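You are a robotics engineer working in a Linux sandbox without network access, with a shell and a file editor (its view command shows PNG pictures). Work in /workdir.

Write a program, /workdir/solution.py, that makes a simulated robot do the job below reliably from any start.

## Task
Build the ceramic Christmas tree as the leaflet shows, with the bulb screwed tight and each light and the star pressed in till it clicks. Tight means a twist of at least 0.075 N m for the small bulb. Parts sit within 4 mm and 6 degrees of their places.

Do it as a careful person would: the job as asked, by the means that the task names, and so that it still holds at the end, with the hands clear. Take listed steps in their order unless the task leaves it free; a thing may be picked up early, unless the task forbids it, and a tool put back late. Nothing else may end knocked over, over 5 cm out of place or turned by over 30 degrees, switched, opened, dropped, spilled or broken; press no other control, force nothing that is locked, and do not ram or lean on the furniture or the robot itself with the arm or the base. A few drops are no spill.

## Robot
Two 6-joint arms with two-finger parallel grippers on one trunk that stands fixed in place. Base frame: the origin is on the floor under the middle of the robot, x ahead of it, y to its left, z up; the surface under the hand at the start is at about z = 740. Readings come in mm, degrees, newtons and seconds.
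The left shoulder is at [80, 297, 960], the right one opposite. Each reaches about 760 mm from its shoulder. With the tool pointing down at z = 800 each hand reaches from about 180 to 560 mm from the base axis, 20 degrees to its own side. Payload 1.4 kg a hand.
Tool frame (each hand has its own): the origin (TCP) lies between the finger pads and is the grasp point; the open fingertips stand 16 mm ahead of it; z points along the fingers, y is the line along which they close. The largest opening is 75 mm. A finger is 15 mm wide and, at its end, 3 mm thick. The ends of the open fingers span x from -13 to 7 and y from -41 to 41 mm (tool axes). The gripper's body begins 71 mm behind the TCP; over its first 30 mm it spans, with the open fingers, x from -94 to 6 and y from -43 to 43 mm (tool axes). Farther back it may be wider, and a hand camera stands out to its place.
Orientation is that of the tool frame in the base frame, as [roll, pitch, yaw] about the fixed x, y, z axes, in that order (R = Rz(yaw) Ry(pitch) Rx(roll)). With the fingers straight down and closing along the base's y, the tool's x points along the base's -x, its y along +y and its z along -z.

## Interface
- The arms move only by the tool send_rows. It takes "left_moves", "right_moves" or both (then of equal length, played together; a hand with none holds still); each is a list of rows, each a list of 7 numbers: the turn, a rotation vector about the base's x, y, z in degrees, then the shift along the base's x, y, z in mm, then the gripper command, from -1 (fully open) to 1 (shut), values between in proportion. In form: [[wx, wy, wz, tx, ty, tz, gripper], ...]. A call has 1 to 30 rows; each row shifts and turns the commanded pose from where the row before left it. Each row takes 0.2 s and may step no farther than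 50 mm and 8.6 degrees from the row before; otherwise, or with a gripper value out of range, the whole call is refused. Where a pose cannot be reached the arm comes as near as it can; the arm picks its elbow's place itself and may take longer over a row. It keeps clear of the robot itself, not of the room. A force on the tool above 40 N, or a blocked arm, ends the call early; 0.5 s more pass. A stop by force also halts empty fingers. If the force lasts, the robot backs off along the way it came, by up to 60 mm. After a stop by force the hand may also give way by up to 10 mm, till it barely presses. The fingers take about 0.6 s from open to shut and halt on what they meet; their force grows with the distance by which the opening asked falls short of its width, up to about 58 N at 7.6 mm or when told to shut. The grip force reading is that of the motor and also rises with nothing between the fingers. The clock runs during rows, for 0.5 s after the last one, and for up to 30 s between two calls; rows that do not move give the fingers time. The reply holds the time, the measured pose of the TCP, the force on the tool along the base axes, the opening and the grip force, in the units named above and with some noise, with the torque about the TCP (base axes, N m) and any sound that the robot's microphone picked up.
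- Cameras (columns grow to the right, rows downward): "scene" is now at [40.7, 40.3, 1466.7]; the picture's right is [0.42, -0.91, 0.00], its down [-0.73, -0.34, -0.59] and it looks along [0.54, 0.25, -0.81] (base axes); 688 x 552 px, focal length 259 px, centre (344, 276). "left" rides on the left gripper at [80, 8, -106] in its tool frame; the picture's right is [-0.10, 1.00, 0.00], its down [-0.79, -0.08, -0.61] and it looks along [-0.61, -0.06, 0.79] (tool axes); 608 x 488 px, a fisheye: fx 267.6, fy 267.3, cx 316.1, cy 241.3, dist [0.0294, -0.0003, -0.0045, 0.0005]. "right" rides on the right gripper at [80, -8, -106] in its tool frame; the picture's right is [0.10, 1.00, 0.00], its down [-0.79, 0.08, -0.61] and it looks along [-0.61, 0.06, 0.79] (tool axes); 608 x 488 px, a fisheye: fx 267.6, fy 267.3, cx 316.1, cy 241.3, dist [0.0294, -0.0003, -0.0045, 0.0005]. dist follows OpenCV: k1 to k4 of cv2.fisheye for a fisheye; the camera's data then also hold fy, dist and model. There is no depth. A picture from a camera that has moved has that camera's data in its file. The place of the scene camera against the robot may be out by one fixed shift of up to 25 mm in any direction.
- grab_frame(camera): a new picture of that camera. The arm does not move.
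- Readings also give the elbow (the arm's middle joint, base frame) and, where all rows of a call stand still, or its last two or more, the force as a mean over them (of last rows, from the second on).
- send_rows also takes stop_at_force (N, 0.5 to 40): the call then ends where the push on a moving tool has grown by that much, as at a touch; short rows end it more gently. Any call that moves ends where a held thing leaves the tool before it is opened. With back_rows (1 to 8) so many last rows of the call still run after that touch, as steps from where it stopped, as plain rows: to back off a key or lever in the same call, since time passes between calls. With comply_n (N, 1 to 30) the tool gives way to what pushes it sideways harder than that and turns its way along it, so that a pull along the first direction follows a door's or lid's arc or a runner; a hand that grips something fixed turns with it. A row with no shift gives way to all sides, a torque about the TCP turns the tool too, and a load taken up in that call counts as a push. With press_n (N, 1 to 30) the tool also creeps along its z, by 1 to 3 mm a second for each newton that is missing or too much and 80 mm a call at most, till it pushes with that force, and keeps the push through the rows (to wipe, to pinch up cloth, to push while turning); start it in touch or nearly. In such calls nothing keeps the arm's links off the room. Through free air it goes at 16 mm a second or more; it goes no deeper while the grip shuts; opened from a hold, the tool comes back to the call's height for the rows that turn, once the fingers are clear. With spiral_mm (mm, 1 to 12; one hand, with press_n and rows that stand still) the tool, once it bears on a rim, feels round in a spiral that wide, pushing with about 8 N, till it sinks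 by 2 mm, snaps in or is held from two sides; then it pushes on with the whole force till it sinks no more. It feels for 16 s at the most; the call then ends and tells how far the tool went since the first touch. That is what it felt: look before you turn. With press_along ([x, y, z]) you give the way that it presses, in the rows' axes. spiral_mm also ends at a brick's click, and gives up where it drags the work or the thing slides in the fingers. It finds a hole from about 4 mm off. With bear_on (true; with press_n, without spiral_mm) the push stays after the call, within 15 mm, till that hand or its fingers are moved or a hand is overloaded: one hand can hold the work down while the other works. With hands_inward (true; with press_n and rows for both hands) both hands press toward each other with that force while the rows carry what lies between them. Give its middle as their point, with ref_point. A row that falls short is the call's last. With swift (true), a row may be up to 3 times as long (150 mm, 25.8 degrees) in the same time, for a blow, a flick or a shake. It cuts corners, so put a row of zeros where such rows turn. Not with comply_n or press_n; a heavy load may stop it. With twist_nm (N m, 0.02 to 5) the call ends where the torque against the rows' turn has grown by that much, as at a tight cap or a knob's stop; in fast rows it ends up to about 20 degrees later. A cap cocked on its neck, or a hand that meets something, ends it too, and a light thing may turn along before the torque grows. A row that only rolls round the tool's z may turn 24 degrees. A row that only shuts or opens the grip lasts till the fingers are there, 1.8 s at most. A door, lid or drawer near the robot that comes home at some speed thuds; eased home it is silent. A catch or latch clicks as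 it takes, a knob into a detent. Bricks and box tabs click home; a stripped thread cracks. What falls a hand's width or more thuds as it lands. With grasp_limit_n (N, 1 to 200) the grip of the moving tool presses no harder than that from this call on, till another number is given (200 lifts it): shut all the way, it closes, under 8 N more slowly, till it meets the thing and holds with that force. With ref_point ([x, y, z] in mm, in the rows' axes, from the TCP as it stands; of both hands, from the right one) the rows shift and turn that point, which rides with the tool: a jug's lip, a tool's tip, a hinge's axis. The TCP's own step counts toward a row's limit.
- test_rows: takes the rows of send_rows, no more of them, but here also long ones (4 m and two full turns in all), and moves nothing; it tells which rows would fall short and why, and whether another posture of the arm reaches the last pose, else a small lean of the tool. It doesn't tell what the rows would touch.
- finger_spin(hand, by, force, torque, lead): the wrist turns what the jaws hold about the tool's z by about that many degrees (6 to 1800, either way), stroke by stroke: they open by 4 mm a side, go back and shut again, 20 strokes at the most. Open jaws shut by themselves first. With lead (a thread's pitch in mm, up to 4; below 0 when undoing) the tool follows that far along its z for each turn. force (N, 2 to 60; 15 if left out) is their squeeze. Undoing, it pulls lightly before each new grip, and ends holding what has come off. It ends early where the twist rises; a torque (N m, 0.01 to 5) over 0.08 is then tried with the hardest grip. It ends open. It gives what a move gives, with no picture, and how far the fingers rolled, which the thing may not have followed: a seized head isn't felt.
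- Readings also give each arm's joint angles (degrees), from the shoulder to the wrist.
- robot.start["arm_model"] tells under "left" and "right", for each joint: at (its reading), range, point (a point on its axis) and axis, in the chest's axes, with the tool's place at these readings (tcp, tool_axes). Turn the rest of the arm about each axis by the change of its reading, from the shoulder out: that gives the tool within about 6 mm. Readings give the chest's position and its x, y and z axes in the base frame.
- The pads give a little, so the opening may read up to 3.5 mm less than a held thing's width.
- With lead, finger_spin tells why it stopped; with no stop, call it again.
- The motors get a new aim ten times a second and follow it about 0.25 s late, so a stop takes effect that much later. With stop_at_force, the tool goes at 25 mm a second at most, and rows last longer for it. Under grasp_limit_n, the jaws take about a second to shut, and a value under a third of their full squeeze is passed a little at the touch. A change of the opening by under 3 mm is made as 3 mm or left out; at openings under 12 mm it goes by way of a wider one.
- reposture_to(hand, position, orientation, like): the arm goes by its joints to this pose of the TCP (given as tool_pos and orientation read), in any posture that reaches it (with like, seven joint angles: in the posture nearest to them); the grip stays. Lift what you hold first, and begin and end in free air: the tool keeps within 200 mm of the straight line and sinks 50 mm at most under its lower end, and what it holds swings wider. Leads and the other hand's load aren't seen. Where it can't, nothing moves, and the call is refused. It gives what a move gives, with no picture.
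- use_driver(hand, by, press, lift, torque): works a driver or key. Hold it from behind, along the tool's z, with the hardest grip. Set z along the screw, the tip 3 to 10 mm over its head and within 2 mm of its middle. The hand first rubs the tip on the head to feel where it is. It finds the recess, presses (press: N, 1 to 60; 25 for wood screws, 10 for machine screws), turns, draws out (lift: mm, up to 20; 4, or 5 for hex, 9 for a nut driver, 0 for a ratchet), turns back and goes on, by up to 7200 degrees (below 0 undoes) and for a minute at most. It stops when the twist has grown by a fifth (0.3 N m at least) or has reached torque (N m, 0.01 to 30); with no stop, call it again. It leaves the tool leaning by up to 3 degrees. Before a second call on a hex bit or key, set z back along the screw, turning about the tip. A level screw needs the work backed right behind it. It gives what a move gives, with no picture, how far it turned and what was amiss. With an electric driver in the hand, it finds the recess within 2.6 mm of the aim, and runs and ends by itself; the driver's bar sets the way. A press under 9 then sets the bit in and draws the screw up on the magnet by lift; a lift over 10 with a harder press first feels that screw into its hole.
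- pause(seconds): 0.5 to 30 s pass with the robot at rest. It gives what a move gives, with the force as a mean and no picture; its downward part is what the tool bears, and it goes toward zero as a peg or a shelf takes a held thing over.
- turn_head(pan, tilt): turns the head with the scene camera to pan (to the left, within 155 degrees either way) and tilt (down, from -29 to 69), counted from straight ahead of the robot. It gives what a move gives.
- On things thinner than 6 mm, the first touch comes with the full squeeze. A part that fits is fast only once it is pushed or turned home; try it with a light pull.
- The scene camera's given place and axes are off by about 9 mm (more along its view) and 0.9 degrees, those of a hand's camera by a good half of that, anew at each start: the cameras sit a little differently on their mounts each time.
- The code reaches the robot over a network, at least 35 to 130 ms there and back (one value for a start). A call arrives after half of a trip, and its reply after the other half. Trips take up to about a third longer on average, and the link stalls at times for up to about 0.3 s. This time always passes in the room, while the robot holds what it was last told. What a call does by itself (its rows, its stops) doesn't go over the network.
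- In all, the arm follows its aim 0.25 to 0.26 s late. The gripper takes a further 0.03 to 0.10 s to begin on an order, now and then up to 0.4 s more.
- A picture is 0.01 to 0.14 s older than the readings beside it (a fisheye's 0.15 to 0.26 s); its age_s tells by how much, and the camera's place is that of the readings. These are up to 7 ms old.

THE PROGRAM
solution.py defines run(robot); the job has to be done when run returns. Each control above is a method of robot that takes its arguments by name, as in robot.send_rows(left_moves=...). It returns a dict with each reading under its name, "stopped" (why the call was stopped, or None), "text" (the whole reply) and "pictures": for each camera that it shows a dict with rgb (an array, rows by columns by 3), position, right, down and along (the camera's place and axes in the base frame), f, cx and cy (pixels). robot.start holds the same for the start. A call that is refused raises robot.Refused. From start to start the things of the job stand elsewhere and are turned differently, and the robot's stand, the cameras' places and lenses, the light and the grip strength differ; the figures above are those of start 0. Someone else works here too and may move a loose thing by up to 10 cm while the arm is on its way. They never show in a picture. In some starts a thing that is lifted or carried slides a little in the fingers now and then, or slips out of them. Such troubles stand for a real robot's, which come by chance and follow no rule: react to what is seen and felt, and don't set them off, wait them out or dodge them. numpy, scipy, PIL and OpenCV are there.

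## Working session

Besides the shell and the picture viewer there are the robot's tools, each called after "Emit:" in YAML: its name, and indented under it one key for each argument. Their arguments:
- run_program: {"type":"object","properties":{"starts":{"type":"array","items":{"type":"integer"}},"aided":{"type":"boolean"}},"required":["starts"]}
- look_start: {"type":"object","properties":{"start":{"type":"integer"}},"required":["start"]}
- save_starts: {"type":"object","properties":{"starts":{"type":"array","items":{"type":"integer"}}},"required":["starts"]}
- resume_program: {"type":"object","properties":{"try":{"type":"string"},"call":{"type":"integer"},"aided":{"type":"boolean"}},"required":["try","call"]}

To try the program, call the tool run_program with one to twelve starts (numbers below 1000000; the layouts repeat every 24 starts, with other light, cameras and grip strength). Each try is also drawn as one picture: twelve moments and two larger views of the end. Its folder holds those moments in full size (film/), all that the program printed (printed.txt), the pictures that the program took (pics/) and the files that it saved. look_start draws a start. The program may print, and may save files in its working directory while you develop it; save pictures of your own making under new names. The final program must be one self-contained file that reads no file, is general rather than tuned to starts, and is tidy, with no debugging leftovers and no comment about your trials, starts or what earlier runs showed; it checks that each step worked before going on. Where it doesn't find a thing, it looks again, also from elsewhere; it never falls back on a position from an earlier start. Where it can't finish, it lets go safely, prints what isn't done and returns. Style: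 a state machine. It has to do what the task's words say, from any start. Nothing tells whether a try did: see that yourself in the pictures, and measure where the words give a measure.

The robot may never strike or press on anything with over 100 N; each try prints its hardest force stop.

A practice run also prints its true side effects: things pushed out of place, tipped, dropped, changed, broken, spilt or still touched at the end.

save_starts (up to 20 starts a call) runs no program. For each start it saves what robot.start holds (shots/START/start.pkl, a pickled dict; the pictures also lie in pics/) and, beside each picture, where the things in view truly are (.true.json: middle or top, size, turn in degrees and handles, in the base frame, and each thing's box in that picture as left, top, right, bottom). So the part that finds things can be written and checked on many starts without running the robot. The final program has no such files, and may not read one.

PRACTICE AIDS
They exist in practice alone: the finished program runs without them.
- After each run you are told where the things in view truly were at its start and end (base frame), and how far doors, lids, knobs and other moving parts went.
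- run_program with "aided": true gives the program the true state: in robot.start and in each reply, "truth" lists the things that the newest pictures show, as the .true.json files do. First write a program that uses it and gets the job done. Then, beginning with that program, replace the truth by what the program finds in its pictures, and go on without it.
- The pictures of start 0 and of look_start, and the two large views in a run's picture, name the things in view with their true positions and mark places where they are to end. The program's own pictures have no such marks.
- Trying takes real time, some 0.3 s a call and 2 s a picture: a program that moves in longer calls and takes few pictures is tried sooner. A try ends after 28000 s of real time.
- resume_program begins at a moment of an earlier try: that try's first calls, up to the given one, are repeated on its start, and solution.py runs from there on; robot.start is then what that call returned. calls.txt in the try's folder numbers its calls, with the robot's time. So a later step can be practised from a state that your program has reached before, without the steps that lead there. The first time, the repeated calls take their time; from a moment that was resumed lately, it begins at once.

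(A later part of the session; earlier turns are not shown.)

```bash
cd /workdir/dev; wc -l src/*.py; cat build.sh; cat src/60_builder.py
```

```text
    76 src/10_geometry.py
   186 src/20_arm.py
    94 src/25_view.py
   130 src/27_outline.py
   261 src/28_things.py
   286 src/30_rig.py
   164 src/40_calibrate.py
   376 src/50_find.py
   228 src/55_plan.py
   302 src/58_hands.py
   396 src/60_builder.py
  2499 total
#!/bin/bash
# build.sh [experiment.py]
cd /workdir; cat dev/src/*.py "$@" > solution.py; python3 -m py_compile solution.py


# ---------------------------------------------------------------- the job

class Builder:
    """The job as a state machine: each state does one step, checks it and names the next state."""

    def __init__(self, robot):
        self.scene = Scene()
        self.rig = Rig(robot, self.scene)
        self.left, self.right = self.rig.arms
        self.hands, self.planner = Hands(self.rig, self.scene), Planner(self.scene, self.left, self.right)
        self.site = self.station = self.socket = self.mouth = None
        self.parts = self.steps = self.surveys = self.trims = self.turns = self.stops = 0
        self.ready, self.troubles = False, []

    def step(self, state):
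        """Run one state. Trouble leads to recovery, and too much of it since the last new part to giving up."""
        if self.scene.parts > self.parts:
            self.parts, self.steps, self.troubles = self.scene.parts, 0, []
        self.steps += 1
        if self.steps > 90 or len(self.troubles) > 10:
            state = "give_up"
        try:
            return getattr(self, state)()
        except (Trouble, ValueError, cv2.error) as trouble:
            print(f"{state}: {trouble}")
            self.troubles.append(state)
            if isinstance(trouble, Stuck):
                self.scene.failures.clear()
            return None if state == "give_up" else "choose" if isinstance(trouble, Moved) else "recover"

    @property
    def tight(self):
        return self.stops == 3

    @property
    def skew(self):
        """Degrees by which the left hand stands otherwise when the same step has gone wrong more than once."""
        return 12 * (len(self.troubles) % 3 == 2)

    def fitted(self, kind):
        return any(piece.kind == kind for piece in self.scene.fitted)

    def calibrate(self):
        """Let each camera see the board's holes from many sides, to learn how arm and camera truly stand."""
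        rig, views, middle = self.rig, [], {}
        for arm in rig.arms:
            arm.calibration = np.zeros(17)
            rig.jaws(arm, 75)
            rig.park(arm)
        for arm in rig.arms:
            for guess in ([450, 0], [450, -120], [450, 120], [330, 0], [560, 0]):
                view = rig.view(arm, [*guess, BOARD_TOP], (340, 300), pitches=(20, 35, 45))
                middle[arm] = rough_board(view) if view else None
                if middle[arm] is not None:
                    break
            else:
                raise Trouble("the board is not to be seen")
            for q in viewpoints(arm, middle[arm], 9):
                rig.go(arm, q)
                views.append(rig.look(arm))
            rig.park(arm)
        calibration = Calibration(rig.arms, views, middle)
        overview = self.overview()
        self.scene.board = calibration.board
        views += overview
        calibration.use_lights(views, gather([light for view in views for light in lights_in(view, self.scene)]))
        self.scene.board = calibration.board
        take_stock(self.scene, overview)
        return "choose"

    def overview(self):
        """Pictures of the whole table, each time from other places."""
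        rig, views = self.rig, []
        shift = np.array([(0, 0), (-40, 70), (40, -70), (-70, -40)][self.surveys % 4])
        self.surveys += 1
        for arm, row in ((self.right, (-250, 0)), (self.left, (230, 480, 700))):
            views += [rig.view(arm, [*(shift + (350, y)), TABLE], (330, 290, 400), pitches=(10, 20, 30)) for y in row]
            views += [rig.view(arm, [*(shift + (620, y)), TABLE], (330, 360), pitches=(25, 35, 45)) for y in row[::-1]]
            rig.park(arm)
        return [view for view in views if view]

    def survey(self):
        take_stock(self.scene, self.overview())
        return "choose"

    def choose(self):
        """The next step of the leaflet."""
        tier = self.scene.top
        if tier.foot is None:
            raise Trouble("the base is not to be seen")
        if tier is self.scene.base:
            if not self.ready or apart(self.site, tier.foot) > 12:
                return "plan"
            if not self.tight:
                return "tighten" if self.fitted("bulb") else "set_bulb"
        if len(tier.filled) < tier.count:
            return "present"
        if tier is not self.scene.tiers[-1]:
            return "stack"
        return "inspect" if self.fitted("star") else "star"

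    def plan(self):
        """Settle where the tree is to stand, and from which side the pieces go in."""
        choice = self.planner.site()
        if choice is None:
            raise Trouble("there is no place for the tree that both arms reach")
        self.site, self.station, self.ready = *choice, False
        self.planner.settle(*choice)
        return "clear"

    def clear(self):
        """Lay aside the pieces that are in the base's way, or that the tree would make hard to get at."""
        scene, planner = self.scene, self.planner
        tree = [tier.at(self.site, 3) for tier in scene.tiers]
        for piece in sorted(scene.loose("bulb", *COLOURS), key=lambda piece: apart(piece.middle, self.site)):
            later = tree[:("bulb", *COLOURS).index(piece.kind)]
            for _ in range(8):
                if not (piece in planner.in_the_way(self.site) or planner.hindered(piece, later)):
                    break
                if not self.improve([piece], tree):
                    break
        self.ready = apart(self.site, scene.base.foot) < 8
        return "choose" if self.ready else "shift"

    def shift(self):
        """Bring the base to where both arms can work on it."""
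        hands, base = self.hands, self.scene.base
        carry = self.planner.for_carrying(base, self.site, bearing(self.site - self.left.foot))
        if carry is None or self.planner.in_the_way(self.site):
            raise Stuck("the base cannot be brought nearer")
        hands.take(base, carry[0])
        hands.lift(self.left, 25)
        if hands.stand(self.site, carry[1], 25) > 4:
            raise Trouble("the base does not stand flat")
        self.rig.release(self.left, 75)
        self.scene.carry_along(base)
        return "clear"

    def improve(self, pieces, later=()):
        """Move one of the pieces to a better place, or make room round it, or roll it nearer. Returns if it did."""
        hands, planner = self.hands, self.planner
        for piece in pieces:
            detour = planner.detour(piece, later)
            if detour:
                hands.move(piece, *detour)
                return True
        for piece in pieces:
            for other in sorted(self.scene.loose("bulb", *COLOURS), key=lambda near: apart(near.middle, piece.middle)):
                detour = 0 < apart(other.middle, piece.middle) < 150 and planner.detour(other, later)
                if detour and apart(detour[1].middle, piece.middle) > 150:
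                    hands.move(other, *detour)
                    return True
            stroke = planner.stroke(piece)
            if stroke:
                hands.rake(piece, stroke)
                return True
        return False

    def prepare(self, kind):
        """A piece of a kind and a grasp with which the right hand can set it in; it is moved first if need be."""
        pieces = self.scene.loose(kind)
        if not pieces:
            raise Trouble(f"no loose {NAMES[kind]} is to be seen")
        for _ in range(8):
            for piece in pieces:
                grasp = self.planner.for_setting(piece, self.scene.obstacles(piece))
                if grasp:
                    return piece, grasp
            if not self.improve(pieces):
                break
        raise Stuck(f"no {NAMES[kind]} lies so that it can be taken")

    def fetch(self, piece, grasp):
        self.hands.take(piece, grasp)
        self.hands.lift(self.right)

    def pluck(self, kind, mouth):
        """Take out a piece that has been left standing loose in a mouth, and lay it down."""
        piece = Piece.stood(kind, mouth + 4 * UP, self.station)
        self.hands.take(piece, Grasp(self.right, self.station + 180, SETTING_PITCHES[kind][0], 34), look=False)
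        self.scene.pieces.append(piece)
        self.empty(self.right)
        return "choose"

    def fix(self, piece, mouth):
        """Note that the piece in the right hand now stands in the tree."""
        piece.foot, piece.axes = mouth - PEG_LENGTH * UP, self.right.pose()[1] @ self.right.held_axes
        self.scene.pieces.remove(piece)
        self.scene.fitted.append(piece)

    def set_bulb(self):
        """Stand the bulb in its socket."""
        hands, base = self.hands, self.scene.base
        if not self.scene.loose("bulb"):
            self.scene.fitted.append(Piece.stood("bulb", base.foot + 55 * UP))
            return "tighten"
        bulb, grasp = self.prepare("bulb")
        hands.watch(base.foot + base.height * UP, self.station, self.skew)
        self.fetch(bulb, grasp)
        if not find_again(hands.watch(base.foot + base.height * UP, self.station, self.skew), self.scene, base):
            raise Trouble("the base is not where it was")
        mouth = base.foot + base.height * UP
        hands.insert(mouth, self.station + 180, WELL_MARKS)
        self.fix(bulb, mouth + 8 * UP)
        self.rig.release(self.right, 40, 40)
        return "choose"

    def tighten(self):
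        """Give the bulb a turn. It is tight once the twist has stopped the wrist three times in a row."""
        self.turns += 1
        self.stops = self.stops + 1 if self.hands.screw(0.1 + 0.01 * self.stops) else 0
        if self.turns > 12 and not self.stops:
            raise Trouble("the bulb does not come tight")
        return "choose"

    def untrue(self, tier):
        """Look at the top of the tree, and if no socket points to the station, turn one there and return True."""
        if not find_again(self.rig.look(self.left), self.scene, tier):
            raise Trouble(f"the {tier.name} is not where it was")
        self.scene.carry_along(tier)
        if tier is self.scene.base or self.trims > 2:
            return False
        socket = min(range(tier.count), key=lambda k: abs(wrap(tier.yaw + 360 * k / tier.count - self.station)))
        if abs(wrap(tier.yaw + 360 * socket / tier.count - self.station)) < 2.5:
            return False
        self.trims += 1
        self.hands.swing(tier, socket, self.station)
        self.rig.release(self.left, 75)
        return True

    def stack(self):
        """Set the next tier on the tree."""
        rig, hands, arm, below, tier = self.rig, self.hands, self.left, self.scene.top, self.scene.next_tier
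        if tier.foot is None:
            raise Trouble(f"the {tier.name} is not to be seen")
        carry = self.planner.for_carrying(tier, np.r_[below.foot[:2], tier.seat], self.station + 110)
        if carry is None:
            return "draw"
        grasp, yaw = carry
        rig.jaws(arm, 75)
        if tier.level == TABLE:
            rig.hover(arm, tier.at(below.foot).grasp(yaw, grasp.pitch), 15)
            if self.untrue(below):
                return "choose"
        hands.take(tier, grasp)
        hands.lift(arm)
        if hands.stand(below.foot + (tier.seat - below.level) * UP, yaw, tier.clearance) > 6.5:
            raise Trouble(f"the {tier.name} does not go down on its seat")
        tier.stacked, tier.level, self.trims = True, tier.seat, 0
        rig.release(arm, 75)
        return "choose"

    def draw(self):
        """Bring the next tier nearer where it stands too far off for a good grasp."""
        hands, arm, tier = self.hands, self.left, self.scene.next_tier
        self.rig.reset(arm)
        view = self.rig.view(arm, tier.foot, (250, 290, 330, 400))
        if not (view and find_again(view, self.scene, tier)):
            raise Trouble(f"the {tier.name} is not where it was")
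        choice = self.planner.for_drawing(tier)
        if choice is None or apart(tier.foot, arm.foot) < 500:
            raise Stuck(f"the {tier.name} cannot be reached")
        grasp, yaw, place = choice
        hands.take(tier, grasp, look=False)
        hands.lift(arm, 30)
        hands.stand(place, yaw, 30)
        self.rig.release(arm, 75)
        return "stack"

    def present(self):
        """The left hand turns the next socket to the station, holds the tier down and sees that the socket is open."""
        rig, tier = self.rig, self.scene.top
        if self.scene.loose(tier.colour):
            self.prepare(tier.colour)
        self.socket = min(set(range(tier.count)) - set(tier.filled),
                          key=lambda k: (tier.yaw + 360 * k / tier.count - self.station + 25) % 360)
        self.hands.swing(tier, self.socket, self.station, 90 + self.skew)
        for force in (9, 20):
            rig.press(self.left, force)
        expected = tier.socket(self.socket)
        mouths = open_sockets(rig.look(self.left), expected, 28)
        if not len(mouths):
            return self.pluck(tier.colour, expected)
        self.mouth = min(mouths, key=lambda mouth: apart(mouth, expected))
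        return "light"

    def light(self):
        """The right hand presses a light into the open socket."""
        rig, hands, tier = self.rig, self.hands, self.scene.top
        light, grasp = self.prepare(tier.colour)
        if not self.left.push:
            return "present"
        self.fetch(light, grasp)
        if not self.left.push:
            raise Trouble(f"the left hand no longer holds the {tier.name} down")
        rig.clicked = False
        try:
            hands.press_in(self.mouth, self.station + 180, SOCKET_MARKS)
        finally:
            if rig.clicked:
                tier.filled.append(self.socket)
                self.scene.pieces.remove(light)
        rig.release(self.right, 26, 25)
        if tier is self.scene.tiers[1] and len(tier.filled) == tier.count:
            hands.shove()
        rig.leave_tree(self.left)
        return "choose"

    def star(self):
        """Press the star into the top, its plane along a line of the sockets."""
        rig, hands, tier = self.rig, self.hands, self.scene.top
        mouth = tier.foot + tier.height * UP
        if not self.scene.loose("star"):
            return self.pluck("star", mouth)
        rig.reset(self.right)
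        rig.jaws(self.left, 75)
        rig.hover(self.left, tier.grasp(self.station + 110, HOLDING_PITCH), 60, 45)
        if self.untrue(tier):
            return "choose"
        star, grasp = self.prepare("star")
        mouth = tier.foot + tier.height * UP
        hands.watch(mouth, self.station, self.skew)
        self.fetch(star, grasp)
        mouth = sight(hands.watch(mouth, self.station, self.skew), *STEM_MARKS[1], mouth, 10)[0]
        hands.press_in(mouth, self.station + 180, STEM_MARKS)
        self.fix(star, mouth)
        across = abs(wrap(star.yaw - self.station, 180)) > 45
        tier.axes = turn([0, 0, self.station - 90 * across + wrap(tier.yaw - self.station, 90)])
        rig.release(self.right, self.right.gap + 24, 30)
        return "inspect"

    def inspect(self):
        """Turn the star with its tier if it has gone in across the sockets' line, and see that it stands on the top."""
        rig, hands, tier, star = self.rig, self.hands, self.scene.top, self.scene.fitted[-1]
        rig.park(self.right)
        if abs(wrap(tier.yaw - self.station)) > 5:
            hands.swing(tier, 0, self.station, 180)
            star.axes = tier.axes
            rig.release(self.left, 75)
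            rig.shift(self.left, 70 * heading(self.station))
        model = Piece.stood("star", tier.foot + tier.height * UP, self.station)
        if sight(hands.watch(model.foot, self.station), star.colour, model.shape, model.foot, 10, model.axes)[1] < 0.5:
            self.scene.fitted.remove(star)
            raise Trouble("the star does not stand on the tree")
        rig.park(self.left)
        print("The tree is built.")

    def empty(self, arm):
        """Put down what a hand holds, or let go of it where it stands, and draw the hand up."""
        hands, thing = self.hands, arm.held
        self.rig.ease(arm)
        if thing is None or arm.gap < 2 or (isinstance(thing, Tier) and thing.stacked):
            self.rig.release(arm, 75 if arm.gap > 15 else 30)
        elif isinstance(thing, Tier):
            hands.lift(arm)
            hands.stand(arm.taken_from, arm.hold.yaw, RISE)
            self.rig.release(arm, 75)
        else:
            hands.lift(arm, 20)
            choice = self.planner.place_for(thing, [arm.hold])
            if choice is None:
                raise Trouble(f"there is no place to lay the {thing.name}")
            hands.lay(arm, choice[1])

    def recover(self):
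        """Empty the hands, draw both arms back and look at everything anew. If that has failed, the left goes first."""
        arms = self.rig.arms if self.troubles[-1] == "recover" and len(self.troubles) % 2 else self.rig.arms[::-1]
        for arm in arms:
            self.empty(arm)
        for arm in arms:
            self.rig.reset(arm)
        return "survey" if self.scene.extent is not None else "calibrate"

    def give_up(self):
        """Tell what is not done, and let go."""
        scene = self.scene
        undone = ["the bulb"] * (not self.tight)
        for tier in scene.tiers:
            undone += [f"the {tier.name}"] * (not tier.stacked)
            undone += [f"{tier.count - len(tier.filled)} of the {tier.colour} lights"] * (len(tier.filled) < tier.count)
        print("Not done:", ", ".join(undone + ["the star"] * (not self.fitted("star"))) or "the last check")
        for arm in (self.right, self.left):
            try:
                self.empty(arm)
            except Trouble:
                self.hands.put_down(arm)
        for arm in self.rig.arms:
            self.rig.park(arm)


def run(robot):
    builder, state = Builder(robot), "calibrate"
    while state:
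        state = builder.step(state)
```

```bash
cd /workdir/dev; cat src/58_hands.py; grep -h TEXT ../runs/049_*/log.txt | sed 's/^ *[0-9]* *//' | sed 's/[0-9.-]\+/N/g' | cut -c1-200 | sort | uniq -c | sort -rn | head -30
```

```text
# ---------------------------------------------------------------- handling

# What the two cameras aim at: the colour and shape for the setting hand's camera, then for the watching one.
SOCKET_MARKS = (("white", SOCKET), ("dark", SOCKET_HOLE))
WELL_MARKS = (("dark", WELL),) * 2
STEM_MARKS = (("dark", lathe([(-14, 9.2), (0, 9.2)])),) * 2


class Guide:
    """Both cameras' sight of a mouth, and of the end of the piece that the right hand is to put into it."""

    def __init__(self, rig, mouth, marks):
        self.rig, self.marks, self.near_mouth, self.far_mouth, self.bias = rig, marks, mouth, mouth, np.zeros(3)

    def offset(self):
        """The way from the end of the piece to the mouth. A hand that has not come to rest is given time."""
        for _ in range(3):
            way = self.sighting()
            if way is not None:
                return way
            self.rig.play(self.rig.right, [], 6)
        raise Trouble(f"the {self.rig.right.held.name} and its place are not seen well enough")

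    def sighting(self):
        """The same by one picture of each camera, or None."""
        arm, piece = self.rig.right, self.rig.right.held
        near, far = self.rig.look(arm), self.rig.look(self.rig.left)
        end, axes = near.tool_at + near.tool_axes @ arm.held_at, near.tool_axes @ arm.held_axes
        parts = np.zeros(4)
        near_mouth, parts[0] = sight(near, *self.marks[0], self.near_mouth, 10)
        far_mouth, parts[1] = sight(far, *self.marks[1], self.far_mouth, 2.5)
        near_end, parts[2] = sight(near, piece.end_colour, piece.end, end, 10, axes)
        expected = near_end + far_mouth - near_mouth
        if piece.kind == "bulb":
            far_end, parts[3] = sight_end(far, piece, expected + self.bias, axes, (2, 4, 7, 12))
        else:
            far_end, axes = sight_held(far, piece, expected + self.bias, axes, near.tool_axes[:, 1])
            far_end, parts[3] = sight_end(far, piece, far_end, axes, (1.0,))
        if parts.min() < 0.45:
            return None
        if axes[2, 2] < np.cos(np.radians(10.5)):
            raise Trouble(f"the {piece.name} hangs askew in the fingers")
        self.near_mouth, self.far_mouth = near_mouth, far_mouth
        arm.held_at, self.bias = near.tool_axes.T @ (near_end - near.tool_at), far_end - expected
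        return crossing(near, near_mouth, far, far_mouth) - crossing(near, near_end, far, far_end)

    def depth(self):
        """How far below the mouth the end of the piece lies."""
        view = self.rig.look(self.rig.right)
        end = view.tool_at + view.tool_axes @ self.rig.right.held_at
        seen, part = sight(view, *self.marks[0], np.r_[end[:2], self.near_mouth[2]], 10)
        return seen[2] - end[2] if part > 0.45 and apart(seen, end) < 2.5 else 0.0


class Hands:
    """Taking, putting, turning and pressing things, each with its check."""

    def __init__(self, rig, scene):
        self.rig, self.scene, self.left, self.right = rig, scene, rig.left, rig.right

    def check_place(self, thing, arm, within):
        """Look whether a thing still lies as was planned for. Returns by how much it has turned."""
        view = self.rig.look(arm)
        follow_board(view, self.scene)
        was = copy.copy(thing)
        if not find_again(view, self.scene, thing):
            raise Trouble(f"the {thing.name} is not where it was")
        turned = 0.0
        if isinstance(thing, Piece):
            find_neighbours(view, self.scene, thing)
            turned = wrap(thing.yaw - was.yaw, 360 if thing.lying else 180) + 90 * (thing.lying != was.lying)
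        if abs(turned) > 15 or apart(thing.middle, was.middle) > within:
            raise Moved(f"the {thing.name} lies otherwise than was thought")
        return turned

    def take(self, thing, grasp, look=True):
        """Look at a thing from just above it, come down and shut the fingers on it."""
        rig, arm = self.rig, grasp.arm
        rig.leave_tree(arm)
        self.scene.failures.append((thing.middle, grasp))
        pose = thing.grasp(grasp.yaw, grasp.pitch, grasp.slide)
        rig.make_way(arm, rig.track(arm, [pose], arm.home))
        if arm.gap < max(grasp.gap, 50) - 3:
            rig.jaws(arm, max(grasp.gap, 50))
        rig.hover(arm, pose, RISE, 35)
        yaw = grasp.yaw + (self.check_place(thing, arm, 12) if look else 0.0)
        position, rotation = thing.grasp(yaw, grasp.pitch, grasp.slide)
        if arm.solve(position, rotation, arm.q, 1.2) is None:
            raise Moved(f"the {thing.name} lies farther off than was thought")
        beside = Obstacles([piece for piece in self.scene.pieces if piece is not thing], []).balls
        if between(arm.hand(position + 4 * UP, rotation, grasp.gap), beside) < -2.5:
            raise Moved(f"a piece lies in the fingers' way beside the {thing.name}")
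        if arm.gap > grasp.gap + 3:
            rig.jaws(arm, grasp.gap)
        rig.descend(arm, position, rotation, 30, 10, free=isinstance(thing, Tier))
        self.shut(thing, grasp._replace(yaw=yaw))
        self.scene.failures.pop()

    def shut(self, thing, grasp):
        """Shut the fingers on a thing, barely touching what it lies on. An awkward grasp is made low and gently."""
        rig, arm, lying = self.rig, grasp.arm, isinstance(thing, Piece) and thing.lying
        skew = abs(wrap(grasp.yaw - thing.yaw, 180)) * lying
        awkward, endwise = lying and (grasp.pitch >= 45 or grasp.slide or skew > 10), skew > 60
        for _ in range(3 if awkward else 0):
            if arm.force[2] < 2.5:
                rig.shift(arm, -1.3 * UP)
        if arm.force[2] > 5.5:
            rig.shift(arm, (arm.force[2] - 3) / 5 * UP)
        gap = rig.jaws(arm, 0, 15 if awkward else 30 if thing.kind == "bulb" else 200)
        least, most = 2 if endwise or grasp.slide else thing.width - 5, (thing.length if endwise else thing.width) + 3
        if not least < gap < most:
            raise Trouble(f"the {thing.name} is not well in the fingers")
        arm.take_up(thing, holding(thing, grasp))

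    @staticmethod
    def check_grip(arm):
        if arm.gap < 2.0:
            raise Trouble(f"the {arm.held.name} has left the fingers")

    def lift(self, arm, by=RISE):
        arm.weight = arm.held.weight
        self.rig.shift(arm, by * UP)
        self.check_grip(arm)

    def lay(self, arm, laid):
        """Lay the held piece down."""
        piece, (position, rotation) = arm.held, laying(laid, arm.hold)
        bulk = placed(arm.bulk, position, rotation)
        position = position + max(laid.middle[2] - laid.radius - (bulk[:, 2] - bulk[:, 3]).min() - 1, 0) * UP
        self.rig.hover(arm, (position, rotation), RISE)
        self.check_grip(arm)
        self.rig.descend(arm, position, rotation, 30, 10, free=False)
        piece.lie_as(laid)
        self.rig.release(arm, max(arm.hold.gap, 24))

    def put_down(self, arm):
        """Lower what is held till it touches, and let go."""
        rows = {arm.name + "_moves": [[0, 0, 0, 0, 0, -12, arm.grip]] * 30}
        self.rig.call("send_rows", stop_at_force=4, **rows)
        arm.aim, arm.push = arm.q.copy(), None
        self.rig.release(arm, 75)

    def move(self, piece, grasp, laid):
        self.take(piece, grasp)
        self.lift(grasp.arm)
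        self.lay(grasp.arm, laid)

    def rake(self, piece, stroke):
        """Lay the shut fingers flat on a piece and roll it nearer."""
        rig, arm, (position, rotation) = self.rig, stroke.arm, stroke.pose
        rig.leave_tree(arm)
        rig.jaws(arm, 0)
        rig.hover(arm, stroke.pose, RISE)
        self.check_place(piece, arm, 10)
        rig.descend(arm, position, rotation, 30, 6, free=False)
        rig.follow(arm, rig.track(arm, [(position + k / 4 * stroke.pull, rotation) for k in range(1, 5)], arm.q), 2.5)
        rig.shift(arm, RISE * UP, 6)
        if not find_again(rig.look(arm), self.scene, piece):
            raise Trouble(f"the {piece.name} has rolled out of sight")

    def check_hang(self):
        """Look how the tier hangs in the left hand: it may have slid in the fingers."""
        arm, seen, view = self.left, copy.copy(self.left.held), self.rig.look(self.left)
        foot, noise = view.tool_at + view.tool_axes @ arm.held_at, np.array([1.0, 1.0, 3.5])
        seen.foot, seen.level, seen.axes = foot, foot[2], turn([0, 0, bearing(view.tool_axes @ arm.held_axes[:, 0])])
        if fit_tier(view, seen, 15) > 2:
            arm.held_at = arm.held_at + view.tool_axes.T @ (seen.foot - foot - np.clip(seen.foot - foot, -noise, noise))

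    def stand(self, foot, yaw, rise):
        """Set the held tier or base on a place. Returns how much higher than expected it has come to rest."""
        rig, arm, tier = self.rig, self.left, self.left.held
        pose = arm.holding_upright(foot, yaw)
        rig.hover(arm, pose, rise)
        self.check_grip(arm)
        rig.descend(arm, pose[0] + 18 * UP, pose[1], rise - 18, 10)
        if tier.count:
            self.check_hang()
        rig.descend(arm, *arm.holding_upright(foot, yaw), 18, 5, free=False)
        arm.weight = 0.0
        rig.press(arm, 1)
        rig.press(arm, 3)
        tier.foot, tier.axes = np.array(foot), turn([0, 0, bearing(arm.pose()[1] @ arm.held_axes[:, 0])])
        rig.ease(arm)
        return arm.where(arm.held_at)[2] - foot[2]

    def swing(self, tier, socket, station, side=90):
        """Take a stacked tier by its collar and turn it till a socket points to the station.

        The hand ends with its heading so many degrees to the side of the station.
        """
        rig, arm = self.rig, self.left

        def due():
            return wrap(station - tier.yaw - 360 * socket / tier.count)

        for _ in range(5):
            for most in (185, 160, 135):
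                start = np.clip(side - due(), 50, most)
                if arm.solve(*tier.grasp(station + start, HOLDING_PITCH, 38)) is not None:
                    break
            self.take(tier, Grasp(arm, station + start, HOLDING_PITCH, tier.berth))
            by = np.clip(due(), side - start - 10, side - start + 10)
            shares = np.linspace(0, 1, 3 + int(abs(by) / 10))
            angles = rig.track(arm, [tier.grasp(station + start + by * k, HOLDING_PITCH, 2) for k in shares], arm.q)
            rig.make_way(arm, angles[::2])
            if abs(by) > 1:
                arm.weight = tier.weight
                rig.follow(arm, angles, 20, 2, 1.5)
                arm.weight = 0.0
                tier.axes = turn([0, 0, bearing(arm.pose()[1] @ arm.held_axes[:, 0])])
            if abs(due()) < 5:
                return
        raise Trouble(f"the {tier.name} does not turn")

    def shove(self):
        """Push the held tier to the far side of its play. Tiers creep toward the hand, and that is not to add up."""
        self.rig.ease(self.left)
        self.rig.shift(self.left, 8 * heading(bearing(-self.left.pose()[1][:, 0])), 4)

    def screw(self, torque):
        """Take the bulb anew from above and give it a turn. Returns whether that was stopped by the given twist."""
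        rig, arm, base = self.rig, self.left, self.scene.base
        rotation = attitude(bearing(base.foot - arm.foot))
        rig.make_way(arm, rig.track(arm, [(base.foot + 74 * UP, rotation)], arm.home))
        rig.hover(arm, (base.foot + 74 * UP, rotation), 50, 40)
        rig.jaws(arm, 50)
        if not find_again(rig.look(arm), self.scene, base):
            raise Trouble("the base is not where it was")
        self.scene.carry_along(base)
        rig.descend(arm, base.foot + 74 * UP, rotation, 35)
        if not 16 < rig.jaws(arm, 0, 15) < 25:
            self.scene.fitted.clear()
            raise Trouble("the bulb does not stand in its socket")
        reply = rig.call("finger_spin", hand=arm.name, by=360, force=15, torque=torque, lead=2)
        arm.aim = arm.q.copy()
        rig.jaws(arm, 50)
        rig.shift(arm, (base.foot[2] + 124 - arm.pose()[0][2]) * UP)
        rig.pin(arm)
        return "twist" in (reply["stopped"] or "")

    def insert(self, mouth, yaw, marks):
        """Sink the piece in the right hand into a mouth that the left camera has found. Returns the way to it.

        It comes down a little short of the mouth and slides on under a light push, till it drops in.
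        """
        rig, arm, piece, short = self.rig, self.right, self.right.held, -heading(yaw)
        position, rotation = arm.holding_upright(mouth, yaw)
        drop = min(12, rig.hover(arm, (position, rotation), 18, 13, 9, insist=False) - 4)
        self.check_grip(arm)
        guide, leeways, rig.clicked = Guide(rig, mouth, marks), itertools.cycle(either_way(1.2)), False
        start = position = arm.pose()[0]
        leeway = next(leeways)
        for attempt in range(12):
            miss, slack = guide.offset() - leeway * short, 0.1 * min(attempt, 6)
            ahead, aside, below = miss @ turn([0, 0, yaw])
            position = position + (miss + 4 * UP + short) * (1.0 if attempt < 2 else 0.6)
            if apart(position, start) > 22:
                break
            if attempt and abs(ahead - 1) < 1.1 + slack and abs(aside) < 0.55 + slack and -8 < below < -1:
                rig.drive(arm, arm.held_at, [(miss + short + 0.5 * UP, 0.1), (miss + short - 0.5 * UP, 3),
                                             (miss + 0.3 * short - 6 * UP, 3)])
                depth, enough = guide.depth(), 4.0 if piece.kind == "star" and attempt < 6 else 2.4
                if 1.2 < depth <= enough:
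                    rig.drive(arm, arm.held_at, [(miss - 7 * UP, 6)])
                    depth = guide.depth()
                if rig.clicked or depth > enough:
                    return miss
                rig.ease(arm)
                leeway = next(leeways)
            rig.descend(arm, position, rotation, drop)
        raise Trouble(f"the {piece.name} does not find its way in")

    def press_in(self, mouth, yaw, marks):
        """Insert the piece in the right hand and press it home, ever harder till it is heard to click."""
        rig, arm = self.rig, self.right
        for _ in range(3):
            way = self.insert(mouth, yaw, marks)
            for stages in ([(7, 11), (10, 16)], [(12, 19)], [(13, 22)], [(15, 22)]):
                rig.drive(arm, arm.held_at, [(way - depth * UP, force) for depth, force in stages])
                if rig.clicked:
                    return
            rig.ease(arm)
            rig.shift(arm, 20 * UP)
        raise Trouble(f"the {arm.held.name} does not click")

    def watch(self, mouth, station, skew=0):
        """The left camera's view of a mouth from the side, from where it leaves room for the right hand's piece."""
        rig, arm, right, setting = self.rig, self.left, self.right, attitude(station + 180, 55)
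        angles = rig.track(right, [(mouth + rise * UP - setting @ PAD, setting) for rise in (50, 25)], right.home)
        angles += [right.q] * (right.held is not None)
        obstacles = self.scene.obstacles(right.held).plus(arm=np.vstack([right.body(q, 25) for q in angles]))
        rig.jaws(arm, 75)
        for distance, side, pitch in itertools.product((225, 250, 275), either_way(15, 30), (50, 40, 30, 20)):
            rotation = attitude(station + 90 + side + skew, pitch)
            camera = mouth - distance * heading(station + 90 + side + skew) + 0.36 * distance * UP
            q = arm.solve(camera - rotation @ arm.mount()[0], rotation, spare=3)
            if q is not None and obstacles.room(arm.body(q)) > 18:
                rig.go(arm, q, insist=right.held is None)
                return rig.look(arm)
        raise Trouble("the left camera finds no place to watch from")
    192 TEXT heard: snap
     36 TEXT fingers rolled: N | strokes: N | stopped: the twist at the wrist rose to the torque asked for
     36 TEXT fingers rolled: N | strokes: N
      1 TEXT right hand out of reach, approached as far as the arm can: row N (row N: the arm can't take that pose from this posture; short by N mm and N degrees)
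```

View /workdir/runs/049_start225/film.png

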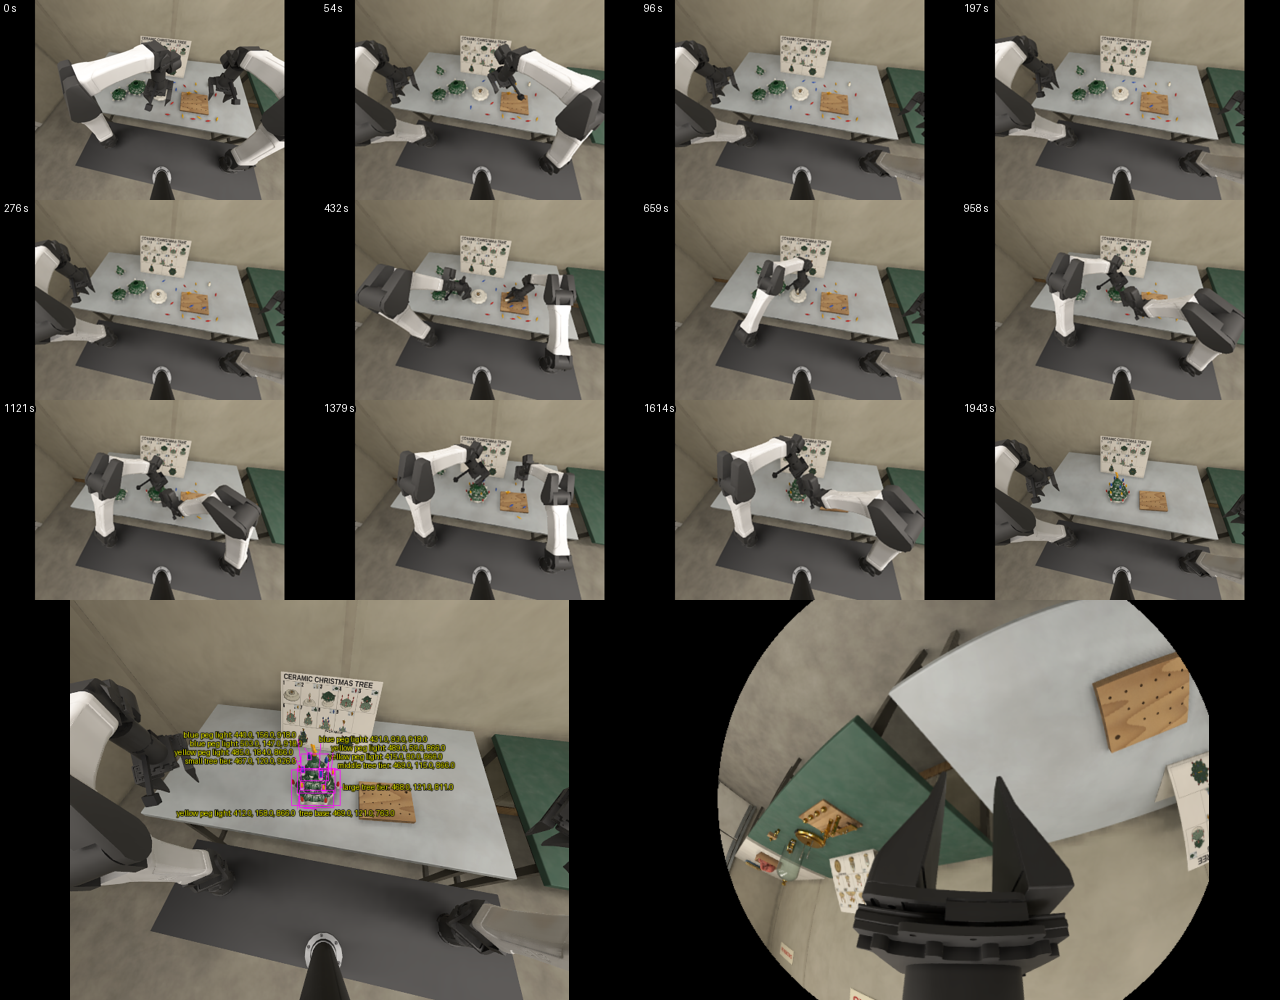

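```bash
cd /workdir; ls runs/049_start225 runs/049_start225/film; cat runs/049_start225/printed.txt | head -30; grep -n "!!!!\|TEXT fingers\|STATE\|== " runs/049_start225/log.txt | head -60
```

```text
runs/049_start225:
calls.txt
film
film.png
log.pkl
log.txt
pics
printed.txt
solution.py

runs/049_start225/film:
00_0s.png
01_54s.png
02_96s.png
03_197s.png
04_276s.png
05_432s.png
06_659s.png
07_958s.png
08_1121s.png
09_1379s.png
10_1614s.png
11_1943s.png
tighten: the bulb does not stand in its socket
tighten: the bulb does not stand in its socket
The tree is built.
1035 end None real 5519 {'send_rows': (745, 4542), 'grab_frame': (273, 583), 'reposture_to': (11, 12), 'finger_spin': (6, 158)}
1:   0 == calibrate t 0.0 real 0
4:  70 == choose t 142.8 real 297
5:  70 == plan t 142.8 real 297
6:  70 == clear t 142.8 real 305
23:  93 == shift t 227.7 real 403
37: 107 == clear t 250.8 real 431
38: 107 == choose t 250.8 real 433
39: 107 == set_bulb t 250.8 real 433
40: 107 == tighten t 250.8 real 433
46:!!!! tighten: the bulb does not stand in its socket
47: 112 == recover t 260.4 real 443
52: 120 == survey t 275.9 real 457
53: 142 == choose t 313.1 real 516
54: 142 == set_bulb t 313.1 real 516
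55: 142 == tighten t 313.1 real 516
61:!!!! tighten: the bulb does not stand in its socket
62: 147 == recover t 328.7 real 529
67: 155 == survey t 341.1 real 538
68: 177 == choose t 377.3 real 589
69: 177 == set_bulb t 377.3 real 589
101: 222 == choose t 458.6 real 707
102: 222 == tighten t 458.6 real 707
107: 230    TEXT fingers rolled: 360.0 | strokes: 4
110: 233 == choose t 507.6 real 761
111: 233 == tighten t 507.6 real 761
116: 239    TEXT fingers rolled: 360.0 | strokes: 4
119: 242 == choose t 546.9 real 808
120: 242 == tighten t 546.9 real 808
125: 248    TEXT fingers rolled: 360.0 | strokes: 4
128: 251 == choose t 586.0 real 861
129: 251 == tighten t 586.0 real 861
134: 257    TEXT fingers rolled: 61.0 | strokes: 3 | stopped: the twist at the wrist rose to the torque asked for
137: 260 == choose t 611.5 real 897
138: 260 == plan t 611.5 real 897
139: 260 == clear t 611.5 real 899
140: 260 == choose t 611.5 real 899
141: 260 == tighten t 611.5 real 899
146: 266    TEXT fingers rolled: 0.0 | strokes: 2 | stopped: the twist at the wrist rose to the torque asked for
149: 269 == choose t 640.5 real 940
150: 269 == tighten t 640.5 real 940
155: 275    TEXT fingers rolled: 0.0 | strokes: 2 | stopped: the twist at the wrist rose to the torque asked for
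158: 278 == choose t 663.5 real 972
159: 278 == stack t 663.5 real 972
175: 295 == choose t 690.2 real 1022
176: 295 == present t 690.2 real 1022
183: 303 == light t None real 1042
206: 332 == choose t 740.6 real 1184
207: 332 == present t 740.6 real 1184
214: 340 == light t None real 1223
237: 369 == choose t 797.0 real 1359
238: 369 == present t 797.0 real 1359
254: 388 == light t None real 1421
275: 415 == choose t 881.0 real 1569
276: 415 == present t 881.0 real 1569
292: 434 == light t None real 1627
317: 466 == choose t 960.6 real 1771
318: 466 == present t 960.6 real 1771
334: 487 == light t None real 1838
357: 516 == choose t 1047.2 real 1982
358: 516 == present t 1047.2 real 1982
```

```bash
cd /workdir/dev; cat lib.py plot.py | head -120; cat tail.py
```

```text
import glob,pickle,json,os,sys
exec(compile(''.join(open(f).read() for f in sorted(glob.glob('/workdir/dev/src/*.py'))),'/tmp/all.py','exec'))
open('/tmp/all.py','w').write(''.join(open(f).read() for f in sorted(glob.glob('/workdir/dev/src/*.py'))))
np.set_printoptions(precision=2,suppress=True,linewidth=170)
CAL0={'left':[-0.22,0.84,-0.24,-3.9,-0.55,-0.45,0.97,0.64,0.39,-0.63,-0.07,-0.81,-16.36,1.22,0.88,0.07,-1.37],'right':[0.41,0.12,0.08,-1.53,1.58,-1.09,2.38,-1.28,-10.33,-0.41,-0.26,1.34,-7.46,2.03,-1.23,0.03,-1.17]}
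def start(i): return pickle.load(open(f'/workdir/shots/{i}/start.pkl','rb'))
def picture(f):
    d=json.load(open(f[:-4]+'.json')); d['rgb']=cv2.imread(f)[...,::-1].copy(); return d
def arm0(name,st=0,cal=None):
    A=Arm(name,start(st)); A.calibration=np.array((cal or CAL0)[name]); return A
def views(run,cal=None,st=0):
    """View for every hand picture of an XRig run, with its log entry"""
    log=[e for e in pickle.load(open(f'/workdir/runs/{run}/log.pkl','rb')) if 'pic' in e]
    fs=[f for f in sorted(glob.glob(f'/workdir/runs/{run}/pics/*.png')) if not os.path.basename(f).startswith('000')]
    fs=fs[len(fs)-len(log):]; out={}; A={n:arm0(n,st,cal) for n in('left','right')}
    for f,e in zip(fs,log):
        if e['pic']=='scene': continue
        a=A[e['pic']]; k=int(e['pic']=='right'); a.q=e['q'][k]; a.drift=e['drift'][k]
        v=View(picture(f),a); v.e=e; v.f=f; out[os.path.basename(f)[:-4]]=v
    return out
def loose_view(f,a):
    p=picture(f); Rt=picture_axes(p)@a.lens_axes.T; at=np.array(p['position'])-Rt@a.lens_at
    a.q=a.inverse(at,Rt,a.home)[0]; a.drift=np.zeros(6); v=View(p,a); v.f=f; return v
def loose_views(run,cal=None,st=0):
    A={n:arm0(n,st,cal) for n in('left','right')}
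    for n in A: View(start(st)['pictures'][n],A[n])
    return {os.path.basename(f)[:-4]:loose_view(f,A[f[:-4].split('_')[-1]]) for f in sorted(glob.glob(f'/workdir/runs/{run}/pics/*.png')) if 'scene' not in f}
import types,io
_m=sys.modules.setdefault('sol',types.ModuleType('sol'))
for _c in (Builder,Rig,Arm,Scene,Tier,Piece,View,Obstacles,Hands,Planner,Grasp,Push): setattr(_m,_c.__name__,_c); _c.__module__='sol'
def load(run):
    d=sorted(glob.glob(f'/workdir/runs/{run}*'),key=len)[0]; L=pickle.load(open(d+'/log.pkl','rb')); b=pickle.loads(L['states']['end'][1])
    fs=[f for f in sorted(glob.glob(d+'/pics/*.png'),key=lambda f:int(os.path.basename(f).split('_')[0])) if 'scene' not in f and not os.path.basename(f).startswith('000')]
    fs=fs[len(fs)-len(L['views']):]
    class Lazy:
        def __len__(s): return len(fs)
        def __getitem__(s,i):
            if isinstance(i,slice): return [s[k] for k in range(len(fs))[i]]
            e=L['views'][i]; a=getattr(b,e['arm']); v=View(picture(fs[i]),a); v.bent=e['bent']; v.place(); v.e=e; v.f=fs[i]; v.n=e['n']; return v
        def at(s,n): return s[[e['n'] for e in L['views']].index(n)]
        def log(s,n): return s.at(n+1)
        entries=L['views']
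    return b,Lazy(),L['states']
def truth(st):
    T=[]
    for f in glob.glob(f'/workdir/shots/{st%24}/pics/*.true.json'):
        d=json.load(open(f))
        for t in (d['things'] if isinstance(d,dict) else d):
            if not any(t['centre']==u['centre'] for u in T): T.append(t)
    return T
def bgr(im): return np.ascontiguousarray(im[...,::-1].clip(0,255).astype(np.uint8))
def zoom(v,at,half=45,s=8,shapes=(),flip=True):
    c=v.project(at).astype(int); im=bgr(v.rgb); im=cv2.copyMakeBorder(im,100,100,100,100,0)
    im=cv2.resize(im[c[1]+100-half:c[1]+100+half,c[0]+100-half:c[0]+100+half],None,fx=s,fy=s,interpolation=cv2.INTER_CUBIC)
    for k,(sh,o,ax) in enumerate(shapes):
        for p in v.project(outline(v,sh,o,ax)[0]): cv2.circle(im,tuple(((p-c+half+.5)*s).astype(int)),1,[(255,0,255),(0,255,255),(255,255,0),(0,255,0)][k%4],-1)
    return np.ascontiguousarray(im[::-1,::-1]) if flip else im
def sheet(ims,cols,f='/tmp/m.png'):
    ims=list(ims)+[np.zeros_like(ims[0])]*(-len(ims)%cols); cv2.imwrite(f,np.vstack([np.hstack(ims[i:i+cols]) for i in range(0,len(ims),cols)]))
Tier.__setstate__=lambda s,d: s.__dict__.update({'level': d['seat'] if d['stacked'] else TABLE, 'width': 2*d['collar'], **d})
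Piece.__setstate__=lambda s,d: s.__dict__.update({"whole": FORMS.get(d["kind"], FORMS["light"])[0], **d})
def _sc(s,d):
    s.__dict__.update(d)
    if s.leaflet is not None and not isinstance(s.leaflet,Box): s.leaflet=Box(*s.leaflet,0.35)
    s.__dict__.setdefault('board_was',s.board)
Scene.__setstate__=_sc
Box.__module__='sol'; _m.Box=Box
from lib import *
def why(arm,pose,gap,ob,rise=45):
    p,R=pose; h=arm.hand(p+4*UP,R,gap); h[2*len(FINGER):,3]+=6; low=arm.solve(p,R,spare=4); high=None if low is None else arm.solve(p+rise*UP,R,low,spare=4)
    return round(ob.room(h),1), low is not None, high is not None and (round(ob.room(arm.body(high,gap))),round(ob.room(arm.body(low)[-6:])))
def plot(sc,site=None,k=.45,title=''):
    im=np.full((int(750*k),int(1400*k),3),230,np.uint8); f=lambda p:(int((950-p[1])*k),int((900-p[0])*k))
    for t in [sc.base,*sc.tiers]:
        if t.foot is not None: cv2.circle(im,f(t.foot),int((t.ring+(7 if t.count else -6))*k),(0,120,0) if t.count else (120,120,120),2)
    if site is not None: cv2.circle(im,f(site),int(96*k),(255,0,255),1)
    for top,yaw,half,_ in sc.obstacles().boxes: cv2.polylines(im,[np.array([f(np.array(top)+turn([0,0,yaw])@[half[0]*i,half[1]*j,0]) for i,j in((1,1),(1,-1),(-1,-1),(-1,1))])],True,(0,80,160))
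    for i,p in enumerate(sc.pieces):
        c=dict(red=(0,0,255),yellow=(0,190,220),blue=(255,0,0),bulb=(90,90,90),star=(0,140,255))[p.kind]
        cv2.line(im,f(p.foot),f(p.foot+p.length*p.axes[:,2]),c,4); cv2.circle(im,f(p.foot),2,(0,0,0),-1); cv2.putText(im,str(i),f(p.middle+[-25,-10,0]),0,.35,(0,0,0))
    cv2.putText(im,title,(5,15),0,.5,(0,0,0)); return im
def states(run):
    d=sorted(glob.glob(f'/workdir/runs/{run}*'),key=len)[0]; return pickle.load(open(d+'/log.pkl','rb'))['states']
def at(run,n): return pickle.loads(states(run)[n][1])


import pickle, time, traceback, base64
np.set_printoptions(precision=1,suppress=True,linewidth=170)
class Counter:
    def __init__(s,robot,n): s.r=robot; s.n=n; s.Refused=robot.Refused; s.start=robot.start; s.last=robot.start
    def __getattr__(s,k):
        f=getattr(s.r,k)
        def g(**a):
            s.n+=1; t0=time.time(); r=f(**a); s.last=r; T=BOX.setdefault('T',{}).setdefault(k,[0,0]); T[0]+=1; T[1]+=round(time.time()-t0,1)
            if r.get('truth'): TRUTH[:]=r['truth'] if isinstance(r['truth'],list) else r['truth'].get('things',[])
            t=[l for l in r['text'].split('\n') if not l.startswith(('left_','right_','chest','head','time_s','left joints','right joints','stopped in','stops so far','taken'))]
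            if t: say('   TEXT',' | '.join(t)[:260])
            return r
        return g
TRUTH=[]; VIEWS=[]; LINES=[]; BOX={}
def say(*a,loud=False):
    line='%4d '%BOX['c'].n+' '.join(str(np.round(x,1)) if isinstance(x,(float,np.floating)) else str(x) for x in a); LINES.append(line)
    if loud: builtins.print(line)
_look=Rig.look
def look(s,arm):
    v=_look(s,arm); VIEWS.append(dict(n=BOX['c'].n+1,arm=arm.name,bent=v.bent,cal=arm.calibration.copy(),gains=arm.gains,truth=list(TRUTH),state=BOX.get('state'))); return v
Rig.look=look
def freeze(b):
    r=b.rig.robot; b.rig.robot=None; s=pickle.dumps(b); b.rig.robot=r; return s
def run(robot):
    state='calibrate'; BOX['c']=c=Counter(robot,RESUME[0] if 'RESUME' in globals() else 0); t0=time.time(); STATES={}
    if 'RESUME' in globals():
        import io
        class U(pickle.Unpickler):
            def find_class(s,m,n): return globals()[n] if n in('Builder','Rig','Arm','Scene','Tier','Piece','Push','Grasp','View','Obstacles','Hands','Planner','Box') else super().find_class(m,n)
        b=U(io.BytesIO(base64.b64decode(RESUME[2]))).load(); b.rig.robot=c; state=RESUME[1]
    else: b=Builder(c)
    BOX['b']=b
    try:
        while state:
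            BOX['state']=state
            try: STATES[c.n]=(state,freeze(b))
            except Exception as e: say('freeze',e)
            say('==',state,'t',c.last.get('time_s'),'real',round(time.time()-t0))
            if 'STOP' in globals() and STOP(b,state): break
            state=b.step(state) if hasattr(b,'step') else getattr(b,state)()
    except Exception: say(traceback.format_exc()[-900:].replace('^','').replace('~',''),loud=True)
    finally:
        STATES['end']=STATES[c.n]=(state,freeze(b)) if c.n not in STATES else STATES[c.n]; STATES['end']=(state,freeze(b)); say('end',state,'real',round(time.time()-t0),{k:(v[0],round(v[1])) for k,v in BOX.get('T',{}).items()},loud=True)
        pickle.dump(dict(views=VIEWS,states=STATES),open('log.pkl','wb')); open('log.txt','w').write('\n'.join(LINES)+'\n')
View.__getstate__=lambda s:{k:v for k,v in s.__dict__.items() if k!='rgb'}
def trace(cls,name,fmt):
    f=getattr(cls,name)
    def g(*a,**k):
        try: r=f(*a,**k)
        except Trouble: say('  '+name,'FAILED',BOX.pop('s','')); raise
        say('  '+name,fmt(r,*a,**k)); return r
    setattr(cls,name,g)
def near_truth(word,at,n=1):
    c=sorted([t for t in TRUTH if word in t['name']],key=lambda t:np.linalg.norm(np.array(t['centre'])-at))[:n]
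    return [(t['centre'],t['yaw'],t['tilt'],t['foot_top_z']) for t in c]
trace(Rig,'jaws',lambda r,s,a,g,*x:'%s %g -> %.1f (%.0f N) F %s'%(a.name[0],g,r,BOX['c'].last[a.name+'_finger_force'],a.force))
trace(Hands,'lift',lambda r,s,a,*x:'%s gap %.1f F %s'%(a.name[0],a.gap,a.force))
trace(Rig,'descend',lambda r,s,a,p,R,*x,**k:'%s at %s err %s F %s'%(a.name[0],p,a.pose()[0]-p,a.force))
trace(Rig,'drive',lambda r,s,a,p,st,*x:'%s %s %g at %s F %s %s'%(a.name[0],st[-1][0],st[-1][1],a.where(p),a.force,near_truth(a.held.name.split()[0],a.where(p)) if a.held else ''))
trace(Rig,'reset',lambda r,s,a:'%s %s'%(a.name[0],a.aim-a.q))
trace(Hands,'stand',lambda r,s,f,*x:'%s high %.1f'%(f,r))
_sight=sight
def sight(v,c,sh,o,*a):
    r=_sight(v,c,sh,o,*a); BOX.setdefault('s',[]).append('%s %s %.2f'%(c[0],r[0]-o,r[1])); return r
def _off(r,s):
    t=' | '.join(BOX.pop('s')); return 'miss %s mouth %s  %s'%(r@turn([0,0,BOX['b'].station+180]),s.near_mouth,t)
trace(Guide,'offset',_off)
trace(Guide,'depth',lambda r,*a:'%.1f %s'%(r,BOX.pop('s')))
_hang=Hands.check_hang
def check_hang(s):
    a=s.left.held_at.copy(); _hang(s); say('  hang',s.left.pose()[1]@(s.left.held_at-a))
Hands.check_hang=check_hang
trace(Hands,'screw',lambda r,s,t:'%s %s'%(t,r))
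_fa=find_again
def find_again(v,sc,t):
    a,y=t.middle,t.yaw; r=_fa(v,sc,t); say('  again',t.name,r,t.middle,'d',t.middle-a,'yaw',t.yaw,round(t.yaw-y,1),near_truth(t.name.split()[0],t.middle)); return r
_take=Hands.take
def take(s,t,g,**k): say(' take',t.name,t.middle,g.arm.name,round(g.yaw),g.pitch,g.gap); return _take(s,t,g,**k)
Hands.take=take
import builtins
def print(*a): builtins.print(*a); LINES.append('!!!! '+' '.join(map(str,a)))
for _c in (Builder,Rig,Arm,Scene,Tier,Piece,View,Obstacles,Hands,Planner,Grasp,Push,Box):
    import sys,types
    _m=sys.modules.setdefault('sol',types.ModuleType('sol')); setattr(_m,_c.__name__,_c); _c.__module__='sol'
Tier.__setstate__=lambda s,d: s.__dict__.update({'level': d['seat'] if d['stacked'] else TABLE, 'width': 2*d['collar'], **d})
Piece.__setstate__=lambda s,d: s.__dict__.update({"whole": FORMS.get(d["kind"], FORMS["light"])[0], **d})
```

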